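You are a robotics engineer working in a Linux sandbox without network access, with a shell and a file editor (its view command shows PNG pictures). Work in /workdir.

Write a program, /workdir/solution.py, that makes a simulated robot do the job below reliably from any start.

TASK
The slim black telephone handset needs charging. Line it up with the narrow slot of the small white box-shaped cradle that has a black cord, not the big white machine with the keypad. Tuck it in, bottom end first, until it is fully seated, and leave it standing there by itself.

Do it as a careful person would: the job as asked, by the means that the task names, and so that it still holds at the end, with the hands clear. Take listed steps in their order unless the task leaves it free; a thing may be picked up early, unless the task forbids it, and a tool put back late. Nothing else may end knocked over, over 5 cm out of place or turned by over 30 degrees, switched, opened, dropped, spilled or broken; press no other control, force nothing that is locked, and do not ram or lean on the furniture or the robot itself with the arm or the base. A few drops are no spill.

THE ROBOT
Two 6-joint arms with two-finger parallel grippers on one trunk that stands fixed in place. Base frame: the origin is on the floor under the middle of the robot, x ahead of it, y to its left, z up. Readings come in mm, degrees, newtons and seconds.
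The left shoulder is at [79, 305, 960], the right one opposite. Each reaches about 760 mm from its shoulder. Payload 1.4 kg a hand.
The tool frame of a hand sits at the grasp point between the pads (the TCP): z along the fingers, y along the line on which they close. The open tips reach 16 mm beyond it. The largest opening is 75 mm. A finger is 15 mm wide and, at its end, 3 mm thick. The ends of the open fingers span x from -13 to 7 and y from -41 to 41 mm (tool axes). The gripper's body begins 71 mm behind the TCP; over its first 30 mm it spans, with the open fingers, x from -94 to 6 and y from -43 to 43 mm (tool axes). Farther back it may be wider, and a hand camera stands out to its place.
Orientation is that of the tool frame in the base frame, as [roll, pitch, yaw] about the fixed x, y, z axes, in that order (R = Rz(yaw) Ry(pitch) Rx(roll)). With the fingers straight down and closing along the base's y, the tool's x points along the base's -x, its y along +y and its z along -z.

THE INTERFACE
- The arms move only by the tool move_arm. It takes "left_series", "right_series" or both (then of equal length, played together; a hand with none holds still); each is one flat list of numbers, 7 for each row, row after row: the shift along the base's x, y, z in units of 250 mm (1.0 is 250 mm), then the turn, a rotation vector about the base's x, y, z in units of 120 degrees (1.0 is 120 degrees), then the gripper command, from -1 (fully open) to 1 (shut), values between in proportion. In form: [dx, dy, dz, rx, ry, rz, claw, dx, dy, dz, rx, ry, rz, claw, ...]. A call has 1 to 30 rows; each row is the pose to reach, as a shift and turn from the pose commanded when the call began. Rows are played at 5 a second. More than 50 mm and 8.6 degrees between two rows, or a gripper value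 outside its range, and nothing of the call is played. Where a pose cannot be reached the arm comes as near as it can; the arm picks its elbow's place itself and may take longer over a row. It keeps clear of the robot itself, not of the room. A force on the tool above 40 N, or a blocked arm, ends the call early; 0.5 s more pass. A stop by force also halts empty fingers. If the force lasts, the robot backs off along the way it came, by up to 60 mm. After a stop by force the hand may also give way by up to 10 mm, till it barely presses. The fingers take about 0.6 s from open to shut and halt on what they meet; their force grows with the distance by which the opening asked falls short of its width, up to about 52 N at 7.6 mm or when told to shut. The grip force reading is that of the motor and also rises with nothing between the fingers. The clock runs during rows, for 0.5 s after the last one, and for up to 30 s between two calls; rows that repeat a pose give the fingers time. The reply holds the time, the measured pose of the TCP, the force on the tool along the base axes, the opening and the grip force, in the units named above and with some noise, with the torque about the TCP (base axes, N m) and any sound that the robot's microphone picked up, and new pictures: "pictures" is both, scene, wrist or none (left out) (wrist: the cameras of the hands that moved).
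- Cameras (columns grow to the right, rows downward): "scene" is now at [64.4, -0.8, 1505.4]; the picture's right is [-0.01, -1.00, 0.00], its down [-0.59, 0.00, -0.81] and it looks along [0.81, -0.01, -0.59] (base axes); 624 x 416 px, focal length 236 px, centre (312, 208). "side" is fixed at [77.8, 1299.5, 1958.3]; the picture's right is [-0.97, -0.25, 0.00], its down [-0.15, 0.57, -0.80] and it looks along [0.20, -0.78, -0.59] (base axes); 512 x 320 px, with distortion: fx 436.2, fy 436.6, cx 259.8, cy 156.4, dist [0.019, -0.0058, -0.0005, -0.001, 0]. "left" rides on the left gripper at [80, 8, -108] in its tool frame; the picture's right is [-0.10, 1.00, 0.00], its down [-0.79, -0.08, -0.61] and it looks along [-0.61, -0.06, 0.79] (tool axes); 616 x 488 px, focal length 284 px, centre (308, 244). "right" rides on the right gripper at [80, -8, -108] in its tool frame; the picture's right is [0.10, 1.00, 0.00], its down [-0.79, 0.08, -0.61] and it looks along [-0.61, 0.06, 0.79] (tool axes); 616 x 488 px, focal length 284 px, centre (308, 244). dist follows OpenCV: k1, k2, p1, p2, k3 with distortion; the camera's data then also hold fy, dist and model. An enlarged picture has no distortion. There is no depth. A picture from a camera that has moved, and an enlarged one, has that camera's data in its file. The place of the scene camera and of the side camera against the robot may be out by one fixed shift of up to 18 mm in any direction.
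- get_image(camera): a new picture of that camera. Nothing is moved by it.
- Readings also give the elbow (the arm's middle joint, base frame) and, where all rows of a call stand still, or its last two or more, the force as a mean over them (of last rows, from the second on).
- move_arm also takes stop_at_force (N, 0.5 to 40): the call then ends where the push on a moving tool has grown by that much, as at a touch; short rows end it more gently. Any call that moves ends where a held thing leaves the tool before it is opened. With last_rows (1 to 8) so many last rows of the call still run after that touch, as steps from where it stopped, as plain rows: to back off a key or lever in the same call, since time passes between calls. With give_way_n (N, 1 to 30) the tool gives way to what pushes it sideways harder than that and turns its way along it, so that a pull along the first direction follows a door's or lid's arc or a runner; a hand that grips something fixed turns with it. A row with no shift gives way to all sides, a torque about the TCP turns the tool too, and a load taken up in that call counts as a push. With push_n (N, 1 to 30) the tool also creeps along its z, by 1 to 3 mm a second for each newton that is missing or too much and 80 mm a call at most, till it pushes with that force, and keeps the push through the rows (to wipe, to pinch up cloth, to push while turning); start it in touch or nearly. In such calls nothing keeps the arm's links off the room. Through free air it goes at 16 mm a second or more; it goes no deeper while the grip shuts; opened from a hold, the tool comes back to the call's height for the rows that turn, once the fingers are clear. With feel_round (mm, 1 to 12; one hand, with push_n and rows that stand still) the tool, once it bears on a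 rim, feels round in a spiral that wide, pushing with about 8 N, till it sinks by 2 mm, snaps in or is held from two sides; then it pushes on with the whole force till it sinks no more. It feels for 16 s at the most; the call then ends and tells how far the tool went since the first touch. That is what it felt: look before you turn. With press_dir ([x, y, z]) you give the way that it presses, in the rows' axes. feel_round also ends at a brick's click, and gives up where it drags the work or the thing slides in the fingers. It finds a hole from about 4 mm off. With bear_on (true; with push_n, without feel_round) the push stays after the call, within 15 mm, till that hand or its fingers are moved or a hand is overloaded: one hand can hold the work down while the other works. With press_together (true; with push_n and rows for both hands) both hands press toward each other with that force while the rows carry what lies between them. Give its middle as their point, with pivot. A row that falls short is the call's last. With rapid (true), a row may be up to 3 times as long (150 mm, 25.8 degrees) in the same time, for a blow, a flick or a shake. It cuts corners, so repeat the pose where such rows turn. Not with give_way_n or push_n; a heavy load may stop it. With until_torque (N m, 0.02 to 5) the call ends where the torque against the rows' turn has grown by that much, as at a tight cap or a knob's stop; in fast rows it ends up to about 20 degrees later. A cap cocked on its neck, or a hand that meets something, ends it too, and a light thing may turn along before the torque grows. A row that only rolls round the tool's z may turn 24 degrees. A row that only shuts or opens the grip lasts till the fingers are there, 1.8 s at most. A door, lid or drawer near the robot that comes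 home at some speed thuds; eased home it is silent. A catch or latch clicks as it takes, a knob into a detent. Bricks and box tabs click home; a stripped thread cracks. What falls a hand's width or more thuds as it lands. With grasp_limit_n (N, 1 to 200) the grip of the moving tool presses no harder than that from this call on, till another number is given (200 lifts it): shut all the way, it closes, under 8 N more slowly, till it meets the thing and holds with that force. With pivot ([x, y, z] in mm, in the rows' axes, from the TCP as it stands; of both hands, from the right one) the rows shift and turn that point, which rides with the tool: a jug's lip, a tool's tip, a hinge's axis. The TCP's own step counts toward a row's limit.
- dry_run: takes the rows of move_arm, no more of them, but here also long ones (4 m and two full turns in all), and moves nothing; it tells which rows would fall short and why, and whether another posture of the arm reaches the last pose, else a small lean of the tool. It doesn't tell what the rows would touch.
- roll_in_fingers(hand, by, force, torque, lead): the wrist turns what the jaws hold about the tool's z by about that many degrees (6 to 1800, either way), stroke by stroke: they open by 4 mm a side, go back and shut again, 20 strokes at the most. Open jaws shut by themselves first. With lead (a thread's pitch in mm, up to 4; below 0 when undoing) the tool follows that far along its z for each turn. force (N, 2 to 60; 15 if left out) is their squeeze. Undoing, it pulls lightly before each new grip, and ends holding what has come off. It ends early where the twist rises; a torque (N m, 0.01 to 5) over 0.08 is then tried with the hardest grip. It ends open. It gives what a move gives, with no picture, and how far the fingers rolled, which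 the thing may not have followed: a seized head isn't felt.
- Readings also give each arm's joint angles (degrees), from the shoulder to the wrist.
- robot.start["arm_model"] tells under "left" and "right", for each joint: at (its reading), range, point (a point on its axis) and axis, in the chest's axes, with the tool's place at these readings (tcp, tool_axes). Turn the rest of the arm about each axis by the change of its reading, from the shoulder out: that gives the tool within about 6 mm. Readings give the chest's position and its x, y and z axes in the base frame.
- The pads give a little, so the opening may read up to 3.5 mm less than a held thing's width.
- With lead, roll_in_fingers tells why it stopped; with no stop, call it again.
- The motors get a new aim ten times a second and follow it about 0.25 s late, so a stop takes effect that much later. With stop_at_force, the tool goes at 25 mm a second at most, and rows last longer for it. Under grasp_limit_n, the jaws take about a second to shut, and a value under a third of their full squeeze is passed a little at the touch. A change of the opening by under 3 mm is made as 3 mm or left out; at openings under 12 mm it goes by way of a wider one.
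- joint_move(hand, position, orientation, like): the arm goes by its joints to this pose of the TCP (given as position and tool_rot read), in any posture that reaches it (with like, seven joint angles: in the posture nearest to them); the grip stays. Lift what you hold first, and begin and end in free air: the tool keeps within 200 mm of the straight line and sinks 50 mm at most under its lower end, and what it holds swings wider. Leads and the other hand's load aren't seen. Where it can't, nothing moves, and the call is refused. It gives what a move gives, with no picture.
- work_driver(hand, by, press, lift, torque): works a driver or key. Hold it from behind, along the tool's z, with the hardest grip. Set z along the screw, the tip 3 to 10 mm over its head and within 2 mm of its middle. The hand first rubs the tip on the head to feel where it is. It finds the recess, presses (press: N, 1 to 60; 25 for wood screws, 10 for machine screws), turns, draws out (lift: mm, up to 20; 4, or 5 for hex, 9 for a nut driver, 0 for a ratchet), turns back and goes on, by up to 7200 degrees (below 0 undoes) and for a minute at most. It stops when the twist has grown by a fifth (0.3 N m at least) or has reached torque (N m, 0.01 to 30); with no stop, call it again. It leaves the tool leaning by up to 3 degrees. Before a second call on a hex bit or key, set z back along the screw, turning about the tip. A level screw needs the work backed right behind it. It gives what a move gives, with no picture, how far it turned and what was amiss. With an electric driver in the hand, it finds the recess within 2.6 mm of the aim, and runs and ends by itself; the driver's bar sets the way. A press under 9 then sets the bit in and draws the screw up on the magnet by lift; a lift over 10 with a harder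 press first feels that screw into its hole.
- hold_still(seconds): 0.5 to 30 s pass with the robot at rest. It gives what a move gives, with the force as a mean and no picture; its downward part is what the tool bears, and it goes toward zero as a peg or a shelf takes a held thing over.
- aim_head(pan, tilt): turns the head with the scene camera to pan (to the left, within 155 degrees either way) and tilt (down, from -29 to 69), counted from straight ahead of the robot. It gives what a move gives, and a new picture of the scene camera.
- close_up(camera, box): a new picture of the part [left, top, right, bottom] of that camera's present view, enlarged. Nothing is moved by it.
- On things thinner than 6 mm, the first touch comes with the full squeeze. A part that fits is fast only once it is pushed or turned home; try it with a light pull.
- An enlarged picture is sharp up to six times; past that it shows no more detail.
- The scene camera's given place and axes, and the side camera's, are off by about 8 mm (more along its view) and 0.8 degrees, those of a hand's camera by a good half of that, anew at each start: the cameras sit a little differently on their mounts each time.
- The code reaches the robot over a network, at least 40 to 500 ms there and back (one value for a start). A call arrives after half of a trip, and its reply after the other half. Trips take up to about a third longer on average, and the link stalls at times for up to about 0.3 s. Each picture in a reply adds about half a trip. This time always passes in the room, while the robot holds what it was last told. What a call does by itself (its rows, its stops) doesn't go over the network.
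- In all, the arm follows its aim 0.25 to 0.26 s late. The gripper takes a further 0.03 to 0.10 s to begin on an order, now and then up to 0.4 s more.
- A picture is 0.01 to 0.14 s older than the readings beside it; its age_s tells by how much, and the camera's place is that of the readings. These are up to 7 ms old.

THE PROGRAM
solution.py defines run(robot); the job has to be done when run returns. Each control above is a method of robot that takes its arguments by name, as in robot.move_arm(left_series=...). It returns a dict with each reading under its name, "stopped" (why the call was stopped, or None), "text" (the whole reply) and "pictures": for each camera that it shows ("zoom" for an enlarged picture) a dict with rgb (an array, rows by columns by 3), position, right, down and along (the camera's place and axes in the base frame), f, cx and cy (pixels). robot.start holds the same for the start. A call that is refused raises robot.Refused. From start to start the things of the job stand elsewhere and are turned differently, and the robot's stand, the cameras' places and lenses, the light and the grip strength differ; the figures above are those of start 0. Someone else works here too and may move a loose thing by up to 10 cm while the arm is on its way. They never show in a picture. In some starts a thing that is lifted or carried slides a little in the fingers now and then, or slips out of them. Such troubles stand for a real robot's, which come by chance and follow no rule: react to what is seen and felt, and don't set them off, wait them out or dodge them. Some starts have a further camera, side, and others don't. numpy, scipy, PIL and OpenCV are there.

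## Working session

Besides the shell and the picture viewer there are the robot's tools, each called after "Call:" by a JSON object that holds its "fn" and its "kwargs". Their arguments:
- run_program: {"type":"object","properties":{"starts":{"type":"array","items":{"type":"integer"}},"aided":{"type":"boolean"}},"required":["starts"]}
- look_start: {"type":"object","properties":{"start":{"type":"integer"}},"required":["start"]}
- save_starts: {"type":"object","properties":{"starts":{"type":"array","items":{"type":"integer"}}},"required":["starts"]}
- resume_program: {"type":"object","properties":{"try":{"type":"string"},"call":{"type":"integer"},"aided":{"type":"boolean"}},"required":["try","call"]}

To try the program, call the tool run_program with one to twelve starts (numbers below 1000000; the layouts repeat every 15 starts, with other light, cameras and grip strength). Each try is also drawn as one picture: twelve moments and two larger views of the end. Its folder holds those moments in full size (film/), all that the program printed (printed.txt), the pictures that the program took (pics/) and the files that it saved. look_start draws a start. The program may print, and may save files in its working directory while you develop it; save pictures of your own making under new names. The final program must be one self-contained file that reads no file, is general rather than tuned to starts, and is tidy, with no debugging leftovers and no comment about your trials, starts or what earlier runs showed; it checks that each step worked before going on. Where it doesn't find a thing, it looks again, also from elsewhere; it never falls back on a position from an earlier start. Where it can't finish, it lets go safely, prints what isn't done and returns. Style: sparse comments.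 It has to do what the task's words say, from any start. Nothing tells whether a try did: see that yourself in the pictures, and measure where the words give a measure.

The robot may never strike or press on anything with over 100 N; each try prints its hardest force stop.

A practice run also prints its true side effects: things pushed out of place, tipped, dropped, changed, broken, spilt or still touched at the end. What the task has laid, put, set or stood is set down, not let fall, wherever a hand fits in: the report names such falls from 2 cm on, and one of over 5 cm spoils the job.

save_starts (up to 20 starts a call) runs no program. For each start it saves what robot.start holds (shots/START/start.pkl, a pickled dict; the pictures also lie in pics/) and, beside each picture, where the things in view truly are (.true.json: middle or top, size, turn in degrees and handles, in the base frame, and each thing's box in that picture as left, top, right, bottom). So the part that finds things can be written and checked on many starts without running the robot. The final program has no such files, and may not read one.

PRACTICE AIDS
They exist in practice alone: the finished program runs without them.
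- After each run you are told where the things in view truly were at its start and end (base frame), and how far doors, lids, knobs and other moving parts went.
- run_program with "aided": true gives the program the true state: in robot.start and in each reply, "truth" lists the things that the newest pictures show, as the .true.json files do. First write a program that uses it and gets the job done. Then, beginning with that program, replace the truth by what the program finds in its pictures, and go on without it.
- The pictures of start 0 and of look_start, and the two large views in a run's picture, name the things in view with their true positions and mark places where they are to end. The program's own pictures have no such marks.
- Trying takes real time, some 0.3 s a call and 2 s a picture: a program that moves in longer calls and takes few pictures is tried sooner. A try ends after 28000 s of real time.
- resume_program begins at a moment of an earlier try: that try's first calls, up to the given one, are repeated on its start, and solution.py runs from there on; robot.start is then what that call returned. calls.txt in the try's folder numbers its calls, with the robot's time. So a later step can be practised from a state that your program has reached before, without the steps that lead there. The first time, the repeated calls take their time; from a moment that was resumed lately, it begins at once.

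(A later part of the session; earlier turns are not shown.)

Call:
{"fn": "run_program", "kwargs": {"starts": [400,401,402,403,404,405,406,407,408,409,410,411], "aided": false}}

```text
start 400: the program ran to its end; ended at 134 s after 74 calls; force stops 0; side effects: none; picture: runs/027_start400/film.png
truly, at the start (base frame, mm): telephone handset middle [621.0, 70.0, 1005.0], turned 52.0 degrees; phone cradle slot top [600.0, -210.0, 926.0], turned 90.0 degrees; amber tumbler middle [435.0, 180.0, 965.0], turned -2.0 degrees; tissue box middle [530.0, 400.0, 1005.0], turned -88.0 degrees; trail mix pouch middle [530.0, 210.0, 1000.0], turned -35.0 degrees; phone cradle middle [600.0, -210.0, 935.0], turned 0.0 degrees; candy dish cover middle [440.0, 0.0, 945.0], turned -2.0 degrees; cork coaster middle [435.0, 680.0, 919.0], turned 9.0 degrees; phone cradle cord middle [705.0, -284.0, 839.0]; end cupboard left door middle [409.0, 340.0, 493.0], turned to 0.0 degrees (shut 0.0, open 100.0); glasses case middle [700.0, 170.0, 926.0], turned -80.0 degrees; glasses case lid middle [700.0, 170.0, 952.0], turned to -0.0 degrees (shut 0.0, open 105.0); recipe box middle [560.0, 640.0, 943.0], turned -90.0 degrees; recipe box lid middle [559.0, 640.0, 984.0], turned to -0.0 degrees (shut 0.0, open 105.0); stud finder middle [740.0, 370.0, 1000.0], turned -60.0 degrees
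truly, at the end (base frame, mm): telephone handset middle [603.0, -210.0, 1017.0], turned 0.0 degrees; phone cradle slot top [600.0, -210.0, 926.0], turned 90.0 degrees; tissue box middle [530.0, 400.0, 1005.0], turned -88.0 degrees; trail mix pouch middle [530.0, 210.0, 1000.0], turned -35.0 degrees; amber tumbler middle [435.0, 180.0, 965.0], turned -2.0 degrees; recipe box lid middle [559.0, 640.0, 984.0], turned to -0.0 degrees (shut 0.0, open 105.0); phone cradle middle [600.0, -210.0, 935.0], turned 0.0 degrees; cork coaster middle [435.0, 680.0, 919.0], turned 9.0 degrees; recipe box middle [560.0, 640.0, 943.0], turned -90.0 degrees; stud finder middle [740.0, 370.0, 1000.0], turned -60.0 degrees; card index box lid middle [710.0, 600.0, 1062.0], turned to -0.0 degrees (shut 0.0, open 105.0)
truly, parts that move: end cupboard left door turns from 0 (shut) to 100 (open) degrees: 0 at the start, 0 to 0 on the way, 0 at the end; glasses case lid turns from 0 (shut) to 105 (open) degrees: -0 at the start, -0 to -0 on the way, -0 at the end; recipe box lid turns from 0 (shut) to 105 (open) degrees: -0 at the start, -0 to -0 on the way, -0 at the end; card index box lid turns from 0 (shut) to 105 (open) degrees: -0 at the start, -0 to -0 on the way, -0 at the end; blind vane turns from -15 (shut) to 60 (open) degrees: 0 at the start, 0 to 0 on the way, 0 at the end
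The handset stands in its cradle.

start 401: the program ran to its end; ended at 210 s after 118 calls; force stops 0; side effects: none; picture: runs/027_start401/film.png
truly, at the start (base frame, mm): telephone handset middle [593.0, 154.0, 1005.0], turned 135.0 degrees; phone cradle slot top [550.0, -110.0, 926.0], turned 90.0 degrees; phone cradle middle [550.0, -110.0, 935.0], turned 0.0 degrees; amber tumbler middle [385.0, 280.0, 965.0], turned -2.0 degrees; tissue box middle [480.0, 500.0, 1005.0], turned -88.0 degrees; phone cradle cord middle [655.0, -184.0, 839.0]; trail mix pouch middle [480.0, 310.0, 1000.0], turned -35.0 degrees; dog treat bag middle [630.0, -290.0, 615.0], turned -20.0 degrees; cork coaster middle [385.0, 780.0, 919.0], turned 9.0 degrees; recipe box lid middle [509.0, 740.0, 984.0], turned to -0.0 degrees (shut 0.0, open 105.0); candy dish cover middle [390.0, 100.0, 945.0], turned -2.0 degrees; recipe box middle [510.0, 740.0, 943.0], turned -90.0 degrees
truly, at the end (base frame, mm): telephone handset middle [554.0, -113.0, 1017.0], turned 180.0 degrees; phone cradle slot top [550.0, -110.0, 926.0], turned 90.0 degrees; trail mix pouch middle [480.0, 310.0, 1000.0], turned -35.0 degrees; amber tumbler middle [385.0, 280.0, 965.0], turned -2.0 degrees; tissue box middle [480.0, 500.0, 1005.0], turned -88.0 degrees; candy dish cover middle [390.0, 100.0, 945.0], turned -2.0 degrees; glasses case lid middle [650.0, 270.0, 952.0], turned to -0.0 degrees (shut 0.0, open 105.0); stud finder middle [690.0, 470.0, 1000.0], turned -60.0 degrees; glasses case middle [650.0, 270.0, 926.0], turned -80.0 degrees; phone cradle middle [550.0, -110.0, 935.0], turned 0.0 degrees
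truly, parts that move: recipe box lid turns from 0 (shut) to 105 (open) degrees: -0 at the start, -0 to -0 on the way, -0 at the end; card index box lid turns from 0 (shut) to 105 (open) degrees: -0 at the start, -0 to -0 on the way, -0 at the end; glasses case lid turns from 0 (shut) to 105 (open) degrees: -0 at the start, -0 to -0 on the way, -0 at the end; blind vane turns from -15 (shut) to 60 (open) degrees: 0 at the start, 0 to 0 on the way, 0 at the end
The handset stands in its cradle.

start 402: the program ran to its end; ended at 132 s after 69 calls; force stops 0; side effects: none; picture: runs/027_start402/film.png
truly, at the start (base frame, mm): telephone handset middle [437.0, -73.0, 1005.0], turned 78.0 degrees; phone cradle slot top [550.0, -110.0, 926.0], turned 90.0 degrees; phone cradle middle [550.0, -110.0, 935.0], turned 0.0 degrees; amber tumbler middle [385.0, 280.0, 965.0], turned -2.0 degrees; tissue box middle [480.0, 500.0, 1005.0], turned -88.0 degrees; phone cradle cord middle [655.0, -184.0, 839.0]; trail mix pouch middle [480.0, 310.0, 1000.0], turned -35.0 degrees; dog treat bag middle [630.0, -290.0, 615.0], turned -20.0 degrees; cork coaster middle [385.0, 780.0, 919.0], turned 9.0 degrees; recipe box lid middle [509.0, 740.0, 984.0], turned to -0.0 degrees (shut 0.0, open 105.0); recipe box middle [510.0, 740.0, 943.0], turned -90.0 degrees; candy dish cover middle [390.0, 100.0, 945.0], turned -2.0 degrees
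truly, at the end (base frame, mm): telephone handset middle [554.0, -111.0, 1017.0], turned 1.0 degrees; phone cradle slot top [551.0, -110.0, 926.0], turned 90.0 degrees; trail mix pouch middle [480.0, 310.0, 1000.0], turned -35.0 degrees; amber tumbler middle [385.0, 280.0, 965.0], turned -2.0 degrees; tissue box middle [480.0, 500.0, 1005.0], turned -88.0 degrees; candy dish cover middle [390.0, 100.0, 945.0], turned -2.0 degrees; glasses case lid middle [650.0, 270.0, 952.0], turned to -0.0 degrees (shut 0.0, open 105.0); stud finder middle [690.0, 470.0, 1000.0], turned -60.0 degrees; phone cradle middle [551.0, -110.0, 935.0], turned 0.0 degrees; glasses case middle [650.0, 270.0, 926.0], turned -80.0 degrees
truly, parts that move: recipe box lid turns from 0 (shut) to 105 (open) degrees: -0 at the start, -0 to -0 on the way, -0 at the end; card index box lid turns from 0 (shut) to 105 (open) degrees: -0 at the start, -0 to -0 on the way, -0 at the end; glasses case lid turns from 0 (shut) to 105 (open) degrees: -0 at the start, -0 to -0 on the way, -0 at the end; blind vane turns from -15 (shut) to 60 (open) degrees: 0 at the start, 0 to 0 on the way, 0 at the end
The handset stands in its cradle.

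start 403: the program ran to its end; ended at 144 s after 69 calls; force stops 0; side effects: none; picture: runs/027_start403/film.png
truly, at the start (base frame, mm): telephone handset middle [582.0, 76.0, 1005.0], turned -137.0 degrees; phone cradle slot top [550.0, -160.0, 926.0], turned 90.0 degrees; phone cradle middle [550.0, -160.0, 935.0], turned 0.0 degrees; tissue box middle [480.0, 450.0, 1005.0], turned -88.0 degrees; phone cradle cord middle [655.0, -234.0, 839.0]; phone cradle plug middle [650.0, -212.0, 800.0], turned 0.0 degrees; amber tumbler middle [385.0, 230.0, 965.0], turned -2.0 degrees; cork coaster middle [385.0, 730.0, 919.0], turned 9.0 degrees; trail mix pouch middle [480.0, 260.0, 1000.0], turned -35.0 degrees; candy dish cover middle [390.0, 50.0, 945.0], turned -2.0 degrees; recipe box lid middle [509.0, 690.0, 984.0], turned to -0.0 degrees (shut 0.0, open 105.0); dog treat bag middle [630.0, -340.0, 615.0], turned -20.0 degrees; recipe box middle [510.0, 690.0, 943.0], turned -90.0 degrees
truly, at the end (base frame, mm): telephone handset middle [554.0, -159.0, 1017.0], turned 179.0 degrees; phone cradle slot top [551.0, -160.0, 926.0], turned 89.0 degrees; trail mix pouch middle [480.0, 260.0, 1000.0], turned -35.0 degrees; tissue box middle [480.0, 450.0, 1005.0], turned -88.0 degrees; amber tumbler middle [385.0, 230.0, 965.0], turned -2.0 degrees; phone cradle middle [551.0, -160.0, 935.0], turned -1.0 degrees; stud finder middle [690.0, 420.0, 1000.0], turned -60.0 degrees; recipe box lid middle [509.0, 690.0, 984.0], turned to -0.0 degrees (shut 0.0, open 105.0); candy dish cover middle [390.0, 50.0, 945.0], turned -2.0 degrees; glasses case lid middle [650.0, 220.0, 952.0], turned to -0.0 degrees (shut 0.0, open 105.0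); card index box lid middle [660.0, 650.0, 1062.0], turned to -0.0 degrees (shut 0.0, open 105.0); recipe box middle [510.0, 690.0, 943.0], turned -90.0 degrees
truly, parts that move: recipe box lid turns from 0 (shut) to 105 (open) degrees: -0 at the start, -0 to -0 on the way, -0 at the end; card index box lid turns from 0 (shut) to 105 (open) degrees: -0 at the start, -0 to -0 on the way, -0 at the end; glasses case lid turns from 0 (shut) to 105 (open) degrees: -0 at the start, -0 to -0 on the way, -0 at the end
The handset stands in its cradle.

start 404: the program ran to its end; ended at 157 s after 70 calls; force stops 0; side effects: none; picture: runs/027_start404/film.png
truly, at the start (base frame, mm): telephone handset middle [589.0, 85.0, 1005.0], turned 33.0 degrees; phone cradle slot top [550.0, -160.0, 926.0], turned 90.0 degrees; phone cradle middle [550.0, -160.0, 935.0], turned 0.0 degrees; tissue box middle [480.0, 450.0, 1005.0], turned -88.0 degrees; phone cradle cord middle [655.0, -234.0, 839.0]; amber tumbler middle [385.0, 230.0, 965.0], turned -2.0 degrees; phone cradle plug middle [650.0, -212.0, 800.0], turned 0.0 degrees; trail mix pouch middle [480.0, 260.0, 1000.0], turned -35.0 degrees; cork coaster middle [385.0, 730.0, 919.0], turned 9.0 degrees; candy dish cover middle [390.0, 50.0, 945.0], turned -2.0 degrees; dog treat bag middle [630.0, -340.0, 615.0], turned -20.0 degrees; recipe box lid middle [509.0, 690.0, 984.0], turned to -0.0 degrees (shut 0.0, open 105.0); recipe box middle [510.0, 690.0, 943.0], turned -90.0 degrees
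truly, at the end (base frame, mm): telephone handset middle [554.0, -160.0, 1017.0], turned 0.0 degrees; phone cradle slot top [550.0, -160.0, 926.0], turned 90.0 degrees; trail mix pouch middle [480.0, 260.0, 1000.0], turned -35.0 degrees; tissue box middle [480.0, 450.0, 1005.0], turned -88.0 degrees; amber tumbler middle [385.0, 230.0, 965.0], turned -2.0 degrees; stud finder middle [690.0, 420.0, 1000.0], turned -60.0 degrees; recipe box lid middle [509.0, 690.0, 984.0], turned to -0.0 degrees (shut 0.0, open 105.0); candy dish cover middle [390.0, 50.0, 945.0], turned -2.0 degrees; phone cradle middle [550.0, -160.0, 935.0], turned 0.0 degrees; glasses case lid middle [650.0, 220.0, 952.0], turned to -0.0 degrees (shut 0.0, open 105.0); glasses case middle [650.0, 220.0, 926.0], turned -80.0 degrees; recipe box middle [510.0, 690.0, 943.0], turned -90.0 degrees; card index box lid middle [660.0, 650.0, 1062.0], turned to -0.0 degrees (shut 0.0, open 105.0)
truly, parts that move: recipe box lid turns from 0 (shut) to 105 (open) degrees: -0 at the start, -0 to -0 on the way, -0 at the end; card index box lid turns from 0 (shut) to 105 (open) degrees: -0 at the start, -0 to -0 on the way, -0 at the end; glasses case lid turns from 0 (shut) to 105 (open) degrees: -0 at the start, -0 to -0 on the way, -0 at the end
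The handset stands in its cradle.

start 405: the program ran to its end; ended at 126 s after 70 calls; force stops 0; side effects: none; picture: runs/027_start405/film.png
truly, at the start (base frame, mm): telephone handset middle [527.0, -73.0, 1005.0], turned -137.0 degrees; phone cradle slot top [600.0, -160.0, 926.0], turned 90.0 degrees; amber tumbler middle [435.0, 230.0, 965.0], turned -2.0 degrees; phone cradle middle [600.0, -160.0, 935.0], turned 0.0 degrees; tissue box middle [530.0, 450.0, 1005.0], turned -88.0 degrees; trail mix pouch middle [530.0, 260.0, 1000.0], turned -35.0 degrees; phone cradle cord middle [705.0, -234.0, 839.0]; phone cradle plug middle [700.0, -212.0, 800.0], turned 0.0 degrees; candy dish cover middle [440.0, 50.0, 945.0], turned -2.0 degrees; cork coaster middle [435.0, 730.0, 919.0], turned 9.0 degrees; dog treat bag middle [680.0, -340.0, 615.0], turned -20.0 degrees; end cupboard left door middle [409.0, 390.0, 493.0], turned to 0.0 degrees (shut 0.0, open 100.0); recipe box middle [560.0, 690.0, 943.0], turned -90.0 degrees; recipe box lid middle [559.0, 690.0, 984.0], turned to -0.0 degrees (shut 0.0, open 105.0); glasses case middle [700.0, 220.0, 926.0], turned -80.0 degrees; glasses case lid middle [700.0, 220.0, 952.0], turned to -0.0 degrees (shut 0.0, open 105.0)
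truly, at the end (base frame, mm): telephone handset middle [605.0, -161.0, 1017.0], turned 179.0 degrees; phone cradle slot top [601.0, -160.0, 926.0], turned 89.0 degrees; trail mix pouch middle [530.0, 260.0, 1000.0], turned -35.0 degrees; amber tumbler middle [435.0, 230.0, 965.0], turned -2.0 degrees; tissue box middle [530.0, 450.0, 1005.0], turned -88.0 degrees; phone cradle middle [601.0, -160.0, 935.0], turned -1.0 degrees; candy dish cover middle [440.0, 50.0, 945.0], turned -2.0 degrees; recipe box lid middle [559.0, 690.0, 984.0], turned to -0.0 degrees (shut 0.0, open 105.0); stud finder middle [740.0, 420.0, 1000.0], turned -60.0 degrees
truly, parts that move: end cupboard left door turns from 0 (shut) to 100 (open) degrees: 0 at the start, 0 to 0 on the way, 0 at the end; recipe box lid turns from 0 (shut) to 105 (open) degrees: -0 at the start, -0 to -0 on the way, -0 at the end; glasses case lid turns from 0 (shut) to 105 (open) degrees: -0 at the start, -0 to -0 on the way, -0 at the end; card index box lid turns from 0 (shut) to 105 (open) degrees: -0 at the start, -0 to -0 on the way, -0 at the end
The handset stands in its cradle.

start 406: the program ran to its end; ended at 141 s after 72 calls; force stops 0; side effects: none; picture: runs/027_start406/film.png
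truly, at the start (base frame, mm): telephone handset middle [582.0, -81.0, 1005.0], turned -49.0 degrees; phone cradle slot top [559.0, -149.0, 926.0], turned 45.0 degrees; phone cradle cord middle [581.0, -275.0, 839.0]; phone cradle plug middle [593.0, -256.0, 800.0], turned -45.0 degrees; phone cradle middle [559.0, -149.0, 935.0], turned -45.0 degrees; candy dish cover middle [594.0, 113.0, 945.0], turned -47.0 degrees; dog treat bag middle [488.0, -332.0, 615.0], turned -65.0 degrees; amber tumbler middle [718.0, 244.0, 965.0], turned -47.0 degrees; blind vane middle [549.0, -599.0, 982.0], turned to 0.0 degrees (shut -15.0, open 60.0); blind vane middle [515.0, -633.0, 982.0], turned to 0.0 degrees (shut -15.0, open 60.0); blind vane middle [482.0, -667.0, 982.0], turned to 0.0 degrees (shut -15.0, open 60.0); blind vane middle [448.0, -701.0, 982.0], turned to 0.0 degrees (shut -15.0, open 60.0); answering machine middle [817.0, -336.0, 957.0], turned -135.0 degrees; trail mix pouch middle [806.0, 198.0, 1000.0], turned -80.0 degrees; blind vane middle [414.0, -735.0, 982.0], turned to 0.0 degrees (shut -15.0, open 60.0)
truly, at the end (base frame, mm): telephone handset middle [562.0, -149.0, 1017.0], turned -46.0 degrees; phone cradle slot top [559.0, -149.0, 926.0], turned 45.0 degrees; blind vane middle [549.0, -599.0, 982.0], turned to 0.0 degrees (shut -15.0, open 60.0); blind vane middle [515.0, -633.0, 982.0], turned to 0.0 degrees (shut -15.0, open 60.0); blind vane middle [482.0, -667.0, 982.0], turned to 0.0 degrees (shut -15.0, open 60.0); blind vane middle [448.0, -701.0, 982.0], turned to 0.0 degrees (shut -15.0, open 60.0); phone cradle middle [559.0, -149.0, 935.0], turned -45.0 degrees; blind vane middle [414.0, -735.0, 982.0], turned to 0.0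 degrees (shut -15.0, open 60.0); blind vane middle [380.0, -769.0, 982.0], turned to 0.0 degrees (shut -15.0, open 60.0)
truly, parts that move: blind vane turns from -15 (shut) to 60 (open) degrees: 0 at the start, 0 to 0 on the way, 0 at the end; blind vane turns from -15 (shut) to 60 (open) degrees: 0 at the start, 0 to 0 on the way, 0 at the end; blind vane turns from -15 (shut) to 60 (open) degrees: 0 at the start, 0 to 0 on the way, 0 at the end; blind vane turns from -15 (shut) to 60 (open) degrees: 0 at the start, 0 to 0 on the way, 0 at the end; blind vane turns from -15 (shut) to 60 (open) degrees: 0 at the start, 0 to 0 on the way, 0 at the end; glasses case lid turns from 0 (shut) to 105 (open) degrees: -0 at the start, -0 to -0 on the way, -0 at the end; blind vane turns from -15 (shut) to 60 (open) degrees: 0 at the start, 0 to 0 on the way, 0 at the end; blind vane turns from -15 (shut) to 60 (open) degrees: 0 at the start, 0 to 0 on the way, 0 at the end
The handset stands in its cradle.

start 407: the program ran to its end; ended at 865 s after 428 calls; force stops 0; side effects: none; picture: runs/027_start407/film.png
truly, at the start (base frame, mm): telephone handset middle [621.0, 118.0, 1005.0], turned -22.0 degrees; phone cradle slot top [550.0, -60.0, 926.0], turned 90.0 degrees; amber tumbler middle [385.0, 330.0, 965.0], turned -2.0 degrees; trail mix pouch middle [480.0, 360.0, 1000.0], turned -35.0 degrees; tissue box middle [480.0, 550.0, 1005.0], turned -88.0 degrees; phone cradle middle [550.0, -60.0, 935.0], turned 0.0 degrees; phone cradle cord middle [655.0, -134.0, 839.0]; phone cradle plug middle [650.0, -112.0, 800.0], turned 0.0 degrees; candy dish cover middle [390.0, 150.0, 945.0], turned -2.0 degrees; dog treat bag middle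 [630.0, -240.0, 615.0], turned -20.0 degrees; cork coaster middle [385.0, 830.0, 919.0], turned 9.0 degrees; recipe box lid middle [509.0, 790.0, 984.0], turned to -0.0 degrees (shut 0.0, open 105.0); glasses case lid middle [650.0, 320.0, 952.0], turned to -0.0 degrees (shut 0.0, open 105.0); recipe box middle [510.0, 790.0, 943.0], turned -90.0 degrees; glasses case middle [650.0, 320.0, 926.0], turned -80.0 degrees
truly, at the end (base frame, mm): telephone handset middle [733.0, 77.0, 952.0], turned -21.0 degrees; phone cradle slot top [550.0, -60.0, 926.0], turned 90.0 degrees; trail mix pouch middle [480.0, 360.0, 1000.0], turned -35.0 degrees; amber tumbler middle [385.0, 330.0, 965.0], turned -2.0 degrees; tissue box middle [480.0, 550.0, 1005.0], turned -88.0 degrees; candy dish cover middle [390.0, 150.0, 945.0], turned -2.0 degrees; glasses case lid middle [650.0, 320.0, 952.0], turned to -0.0 degrees (shut 0.0, open 105.0); glasses case middle [650.0, 320.0, 926.0], turned -80.0 degrees; stud finder middle [690.0, 520.0, 1000.0], turned -60.0 degrees
truly, parts that move: recipe box lid turns from 0 (shut) to 105 (open) degrees: -0 at the start, -0 to -0 on the way, -0 at the end; glasses case lid turns from 0 (shut) to 105 (open) degrees: -0 at the start, -0 to -0 on the way, -0 at the end
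Setback: the handset slid down in the fingers.
Setback: the handset slipped out of the fingers.
Setback: the handset isn't in sight.
Setback: the handset isn't in sight.
Setback: the handset isn't in sight.
Setback: the handset isn't in sight.
Setback: the handset isn't in sight.
Setback: the handset isn't in sight.
Setback: the handset isn't where it was.
Setback: the handset isn't where it was.
Not done: the handset isn't seated in its cradle.

start 408: the program ran to its end; ended at 134 s after 71 calls; force stops 0; side effects: none; picture: runs/027_start408/film.png
truly, at the start (base frame, mm): telephone handset middle [635.0, -12.0, 1005.0], turned -104.0 degrees; phone cradle slot top [550.0, -210.0, 926.0], turned 90.0 degrees; tissue box middle [480.0, 400.0, 1005.0], turned -88.0 degrees; phone cradle middle [550.0, -210.0, 935.0], turned 0.0 degrees; cork coaster middle [385.0, 680.0, 919.0], turned 9.0 degrees; phone cradle cord middle [655.0, -284.0, 839.0]; recipe box lid middle [509.0, 640.0, 984.0], turned to -0.0 degrees (shut 0.0, open 105.0); amber tumbler middle [385.0, 180.0, 965.0], turned -2.0 degrees; recipe box middle [510.0, 640.0, 943.0], turned -90.0 degrees; trail mix pouch middle [480.0, 210.0, 1000.0], turned -35.0 degrees; dog treat bag middle [630.0, -390.0, 615.0], turned -20.0 degrees; candy dish cover middle [390.0, 0.0, 945.0], turned -2.0 degrees; card index box lid middle [660.0, 600.0, 1062.0], turned to -0.0 degrees (shut 0.0, open 105.0)
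truly, at the end (base frame, mm): telephone handset middle [554.0, -211.0, 1017.0], turned 180.0 degrees; phone cradle slot top [550.0, -210.0, 926.0], turned 90.0 degrees; tissue box middle [480.0, 400.0, 1005.0], turned -88.0 degrees; trail mix pouch middle [480.0, 210.0, 1000.0], turned -35.0 degrees; amber tumbler middle [385.0, 180.0, 965.0], turned -2.0 degrees; phone cradle middle [550.0, -210.0, 935.0], turned 0.0 degrees; recipe box lid middle [509.0, 640.0, 984.0], turned to -0.0 degrees (shut 0.0, open 105.0); stud finder middle [690.0, 370.0, 1000.0], turned -60.0 degrees; recipe box middle [510.0, 640.0, 943.0], turned -90.0 degrees; cork coaster middle [385.0, 680.0, 919.0], turned 9.0 degrees; card index box lid middle [660.0, 600.0, 1062.0], turned to -0.0 degrees (shut 0.0, open 105.0)
truly, parts that move: recipe box lid turns from 0 (shut) to 105 (open) degrees: -0 at the start, -0 to -0 on the way, -0 at the end; card index box lid turns from 0 (shut) to 105 (open) degrees: -0 at the start, -0 to -0 on the way, -0 at the end; glasses case lid turns from 0 (shut) to 105 (open) degrees: -0 at the start, -0 to -0 on the way, -0 at the end
The handset stands in its cradle.

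start 409: the program ran to its end; ended at 158 s after 77 calls; force stops 0; side effects: none; picture: runs/027_start409/film.png
truly, at the start (base frame, mm): telephone handset middle [558.0, -18.0, 1005.0], turned -141.0 degrees; phone cradle slot top [550.0, -160.0, 926.0], turned 90.0 degrees; phone cradle middle [550.0, -160.0, 935.0], turned 0.0 degrees; tissue box middle [480.0, 450.0, 1005.0], turned -88.0 degrees; phone cradle cord middle [655.0, -234.0, 839.0]; phone cradle plug middle [650.0, -212.0, 800.0], turned 0.0 degrees; amber tumbler middle [385.0, 230.0, 965.0], turned -2.0 degrees; trail mix pouch middle [480.0, 260.0, 1000.0], turned -35.0 degrees; cork coaster middle [385.0, 730.0, 919.0], turned 9.0 degrees; candy dish cover middle [390.0, 50.0, 945.0], turned -2.0 degrees; recipe box lid middle [509.0, 690.0, 984.0], turned to -0.0 degrees (shut 0.0, open 105.0); dog treat bag middle [630.0, -340.0, 615.0], turned -20.0 degrees
truly, at the end (base frame, mm): telephone handset middle [554.0, -162.0, 1017.0], turned 179.0 degrees; phone cradle slot top [550.0, -160.0, 926.0], turned 90.0 degrees; trail mix pouch middle [480.0, 260.0, 1000.0], turned -35.0 degrees; tissue box middle [480.0, 450.0, 1005.0], turned -88.0 degrees; amber tumbler middle [385.0, 230.0, 965.0], turned -2.0 degrees; phone cradle middle [550.0, -160.0, 935.0], turned 0.0 degrees; stud finder middle [690.0, 420.0, 1000.0], turned -60.0 degrees; recipe box lid middle [509.0, 690.0, 984.0], turned to -0.0 degrees (shut 0.0, open 105.0); candy dish cover middle [390.0, 50.0, 945.0], turned -2.0 degrees; glasses case lid middle [650.0, 220.0, 952.0], turned to -0.0 degrees (shut 0.0, open 105.0); recipe box middle [510.0, 690.0, 943.0], turned -90.0 degrees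; card index box lid middle [660.0, 650.0, 1062.0], turned to -0.0 degrees (shut 0.0, open 105.0); glasses case middle [650.0, 220.0, 926.0], turned -80.0 degrees
truly, parts that move: recipe box lid turns from 0 (shut) to 105 (open) degrees: -0 at the start, -0 to -0 on the way, -0 at the end; card index box lid turns from 0 (shut) to 105 (open) degrees: -0 at the start, -0 to -0 on the way, -0 at the end; glasses case lid turns from 0 (shut) to 105 (open) degrees: -0 at the start, -0 to -0 on the way, -0 at the end; blind vane turns from -15 (shut) to 60 (open) degrees: 0 at the start, 0 to 0 on the way, 0 at the end
The handset stands in its cradle.

start 410: the program ran to its end; ended at 151 s after 76 calls; force stops 0; side effects: none; picture: runs/027_start410/film.png
truly, at the start (base frame, mm): telephone handset middle [698.0, -158.0, 1005.0], turned 179.0 degrees; phone cradle slot top [600.0, -210.0, 926.0], turned 90.0 degrees; amber tumbler middle [435.0, 180.0, 965.0], turned -2.0 degrees; tissue box middle [530.0, 400.0, 1005.0], turned -88.0 degrees; trail mix pouch middle [530.0, 210.0, 1000.0], turned -35.0 degrees; phone cradle middle [600.0, -210.0, 935.0], turned 0.0 degrees; candy dish cover middle [440.0, 0.0, 945.0], turned -2.0 degrees; phone cradle cord middle [705.0, -284.0, 839.0]; phone cradle plug middle [700.0, -262.0, 800.0], turned 0.0 degrees; cork coaster middle [435.0, 680.0, 919.0], turned 9.0 degrees; end cupboard left door middle [409.0, 340.0, 493.0], turned to 0.0 degrees (shut 0.0, open 100.0); glasses case middle [700.0, 170.0, 926.0], turned -80.0 degrees; glasses case lid middle [700.0, 170.0, 952.0], turned to -0.0 degrees (shut 0.0, open 105.0); recipe box middle [560.0, 640.0, 943.0], turned -90.0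 degrees; recipe box lid middle [559.0, 640.0, 984.0], turned to -0.0 degrees (shut 0.0, open 105.0)
truly, at the end (base frame, mm): telephone handset middle [604.0, -210.0, 1017.0], turned -180.0 degrees; phone cradle slot top [600.0, -210.0, 926.0], turned 90.0 degrees; tissue box middle [530.0, 400.0, 1005.0], turned -88.0 degrees; trail mix pouch middle [530.0, 210.0, 1000.0], turned -35.0 degrees; amber tumbler middle [435.0, 180.0, 965.0], turned -2.0 degrees; phone cradle middle [600.0, -210.0, 935.0], turned 0.0 degrees; recipe box lid middle [559.0, 640.0, 984.0], turned to -0.0 degrees (shut 0.0, open 105.0); cork coaster middle [435.0, 680.0, 919.0], turned 9.0 degrees; recipe box middle [560.0, 640.0, 943.0], turned -90.0 degrees; stud finder middle [740.0, 370.0, 1000.0], turned -60.0 degrees
truly, parts that move: end cupboard left door turns from 0 (shut) to 100 (open) degrees: 0 at the start, 0 to 0 on the way, 0 at the end; glasses case lid turns from 0 (shut) to 105 (open) degrees: -0 at the start, -0 to -0 on the way, -0 at the end; recipe box lid turns from 0 (shut) to 105 (open) degrees: -0 at the start, -0 to -0 on the way, -0 at the end
The handset stands in its cradle.

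start 411: the program ran to its end; ended at 253 s after 115 calls; force stops 0; side effects: none; picture: runs/027_start411/film.png
truly, at the start (base frame, mm): telephone handset middle [547.0, -15.0, 1005.0], turned 40.0 degrees; phone cradle slot top [550.0, -160.0, 926.0], turned 90.0 degrees; phone cradle middle [550.0, -160.0, 935.0], turned 0.0 degrees; tissue box middle [480.0, 450.0, 1005.0], turned -88.0 degrees; phone cradle cord middle [655.0, -234.0, 839.0]; phone cradle plug middle [650.0, -212.0, 800.0], turned 0.0 degrees; amber tumbler middle [385.0, 230.0, 965.0], turned -2.0 degrees; trail mix pouch middle [480.0, 260.0, 1000.0], turned -35.0 degrees; cork coaster middle [385.0, 730.0, 919.0], turned 9.0 degrees; candy dish cover middle [390.0, 50.0, 945.0], turned -2.0 degrees; recipe box lid middle [509.0, 690.0, 984.0], turned to -0.0 degrees (shut 0.0, open 105.0); dog treat bag middle [630.0, -340.0, 615.0], turned -20.0 degrees; recipe box middle [510.0, 690.0, 943.0], turned -90.0 degrees
truly, at the end (base frame, mm): telephone handset middle [554.0, -159.0, 1017.0], turned 0.0 degrees; phone cradle slot top [550.0, -160.0, 926.0], turned 90.0 degrees; trail mix pouch middle [480.0, 260.0, 1000.0], turned -35.0 degrees; tissue box middle [480.0, 450.0, 1005.0], turned -88.0 degrees; amber tumbler middle [385.0, 230.0, 965.0], turned -2.0 degrees; phone cradle middle [550.0, -160.0, 935.0], turned 0.0 degrees; stud finder middle [690.0, 420.0, 1000.0], turned -60.0 degrees; recipe box lid middle [509.0, 690.0, 984.0], turned to -0.0 degrees (shut 0.0, open 105.0); candy dish cover middle [390.0, 50.0, 945.0], turned -2.0 degrees; glasses case lid middle [650.0, 220.0, 952.0], turned to -0.0 degrees (shut 0.0, open 105.0);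 recipe box middle [510.0, 690.0, 943.0], turned -90.0 degrees; card index box lid middle [660.0, 650.0, 1062.0], turned to -0.0 degrees (shut 0.0, open 105.0); glasses case middle [650.0, 220.0, 926.0], turned -80.0 degrees
truly, parts that move: recipe box lid turns from 0 (shut) to 105 (open) degrees: -0 at the start, -0 to -0 on the way, -0 at the end; card index box lid turns from 0 (shut) to 105 (open) degrees: -0 at the start, -0 to -0 on the way, -0 at the end; glasses case lid turns from 0 (shut) to 105 (open) degrees: -0 at the start, -0 to -0 on the way, -0 at the end
The handset stands in its cradle.
```

```bash
cd /workdir && cmp solution.py old/final_v5.py && wc -l solution.py && ls runs | tail -15 && cat runs/027_start407/printed.txt && ls runs/027_start407
```

```text
1073 solution.py
026_start52
026_start56
026_start71
027_start400
027_start401
027_start402
027_start403
027_start404
027_start405
027_start406
027_start407
027_start408
027_start409
027_start410
027_start411
Setback: the handset slid down in the fingers.
Setback: the handset slipped out of the fingers.
Setback: the handset isn't in sight.
Setback: the handset isn't in sight.
Setback: the handset isn't in sight.
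Setback: the handset isn't in sight.
Setback: the handset isn't in sight.
Setback: the handset isn't in sight.
Setback: the handset isn't where it was.
Setback: the handset isn't where it was.
Not done: the handset isn't seated in its cradle.
calls.txt
film
film.png
pics
printed.txt
solution.py
```

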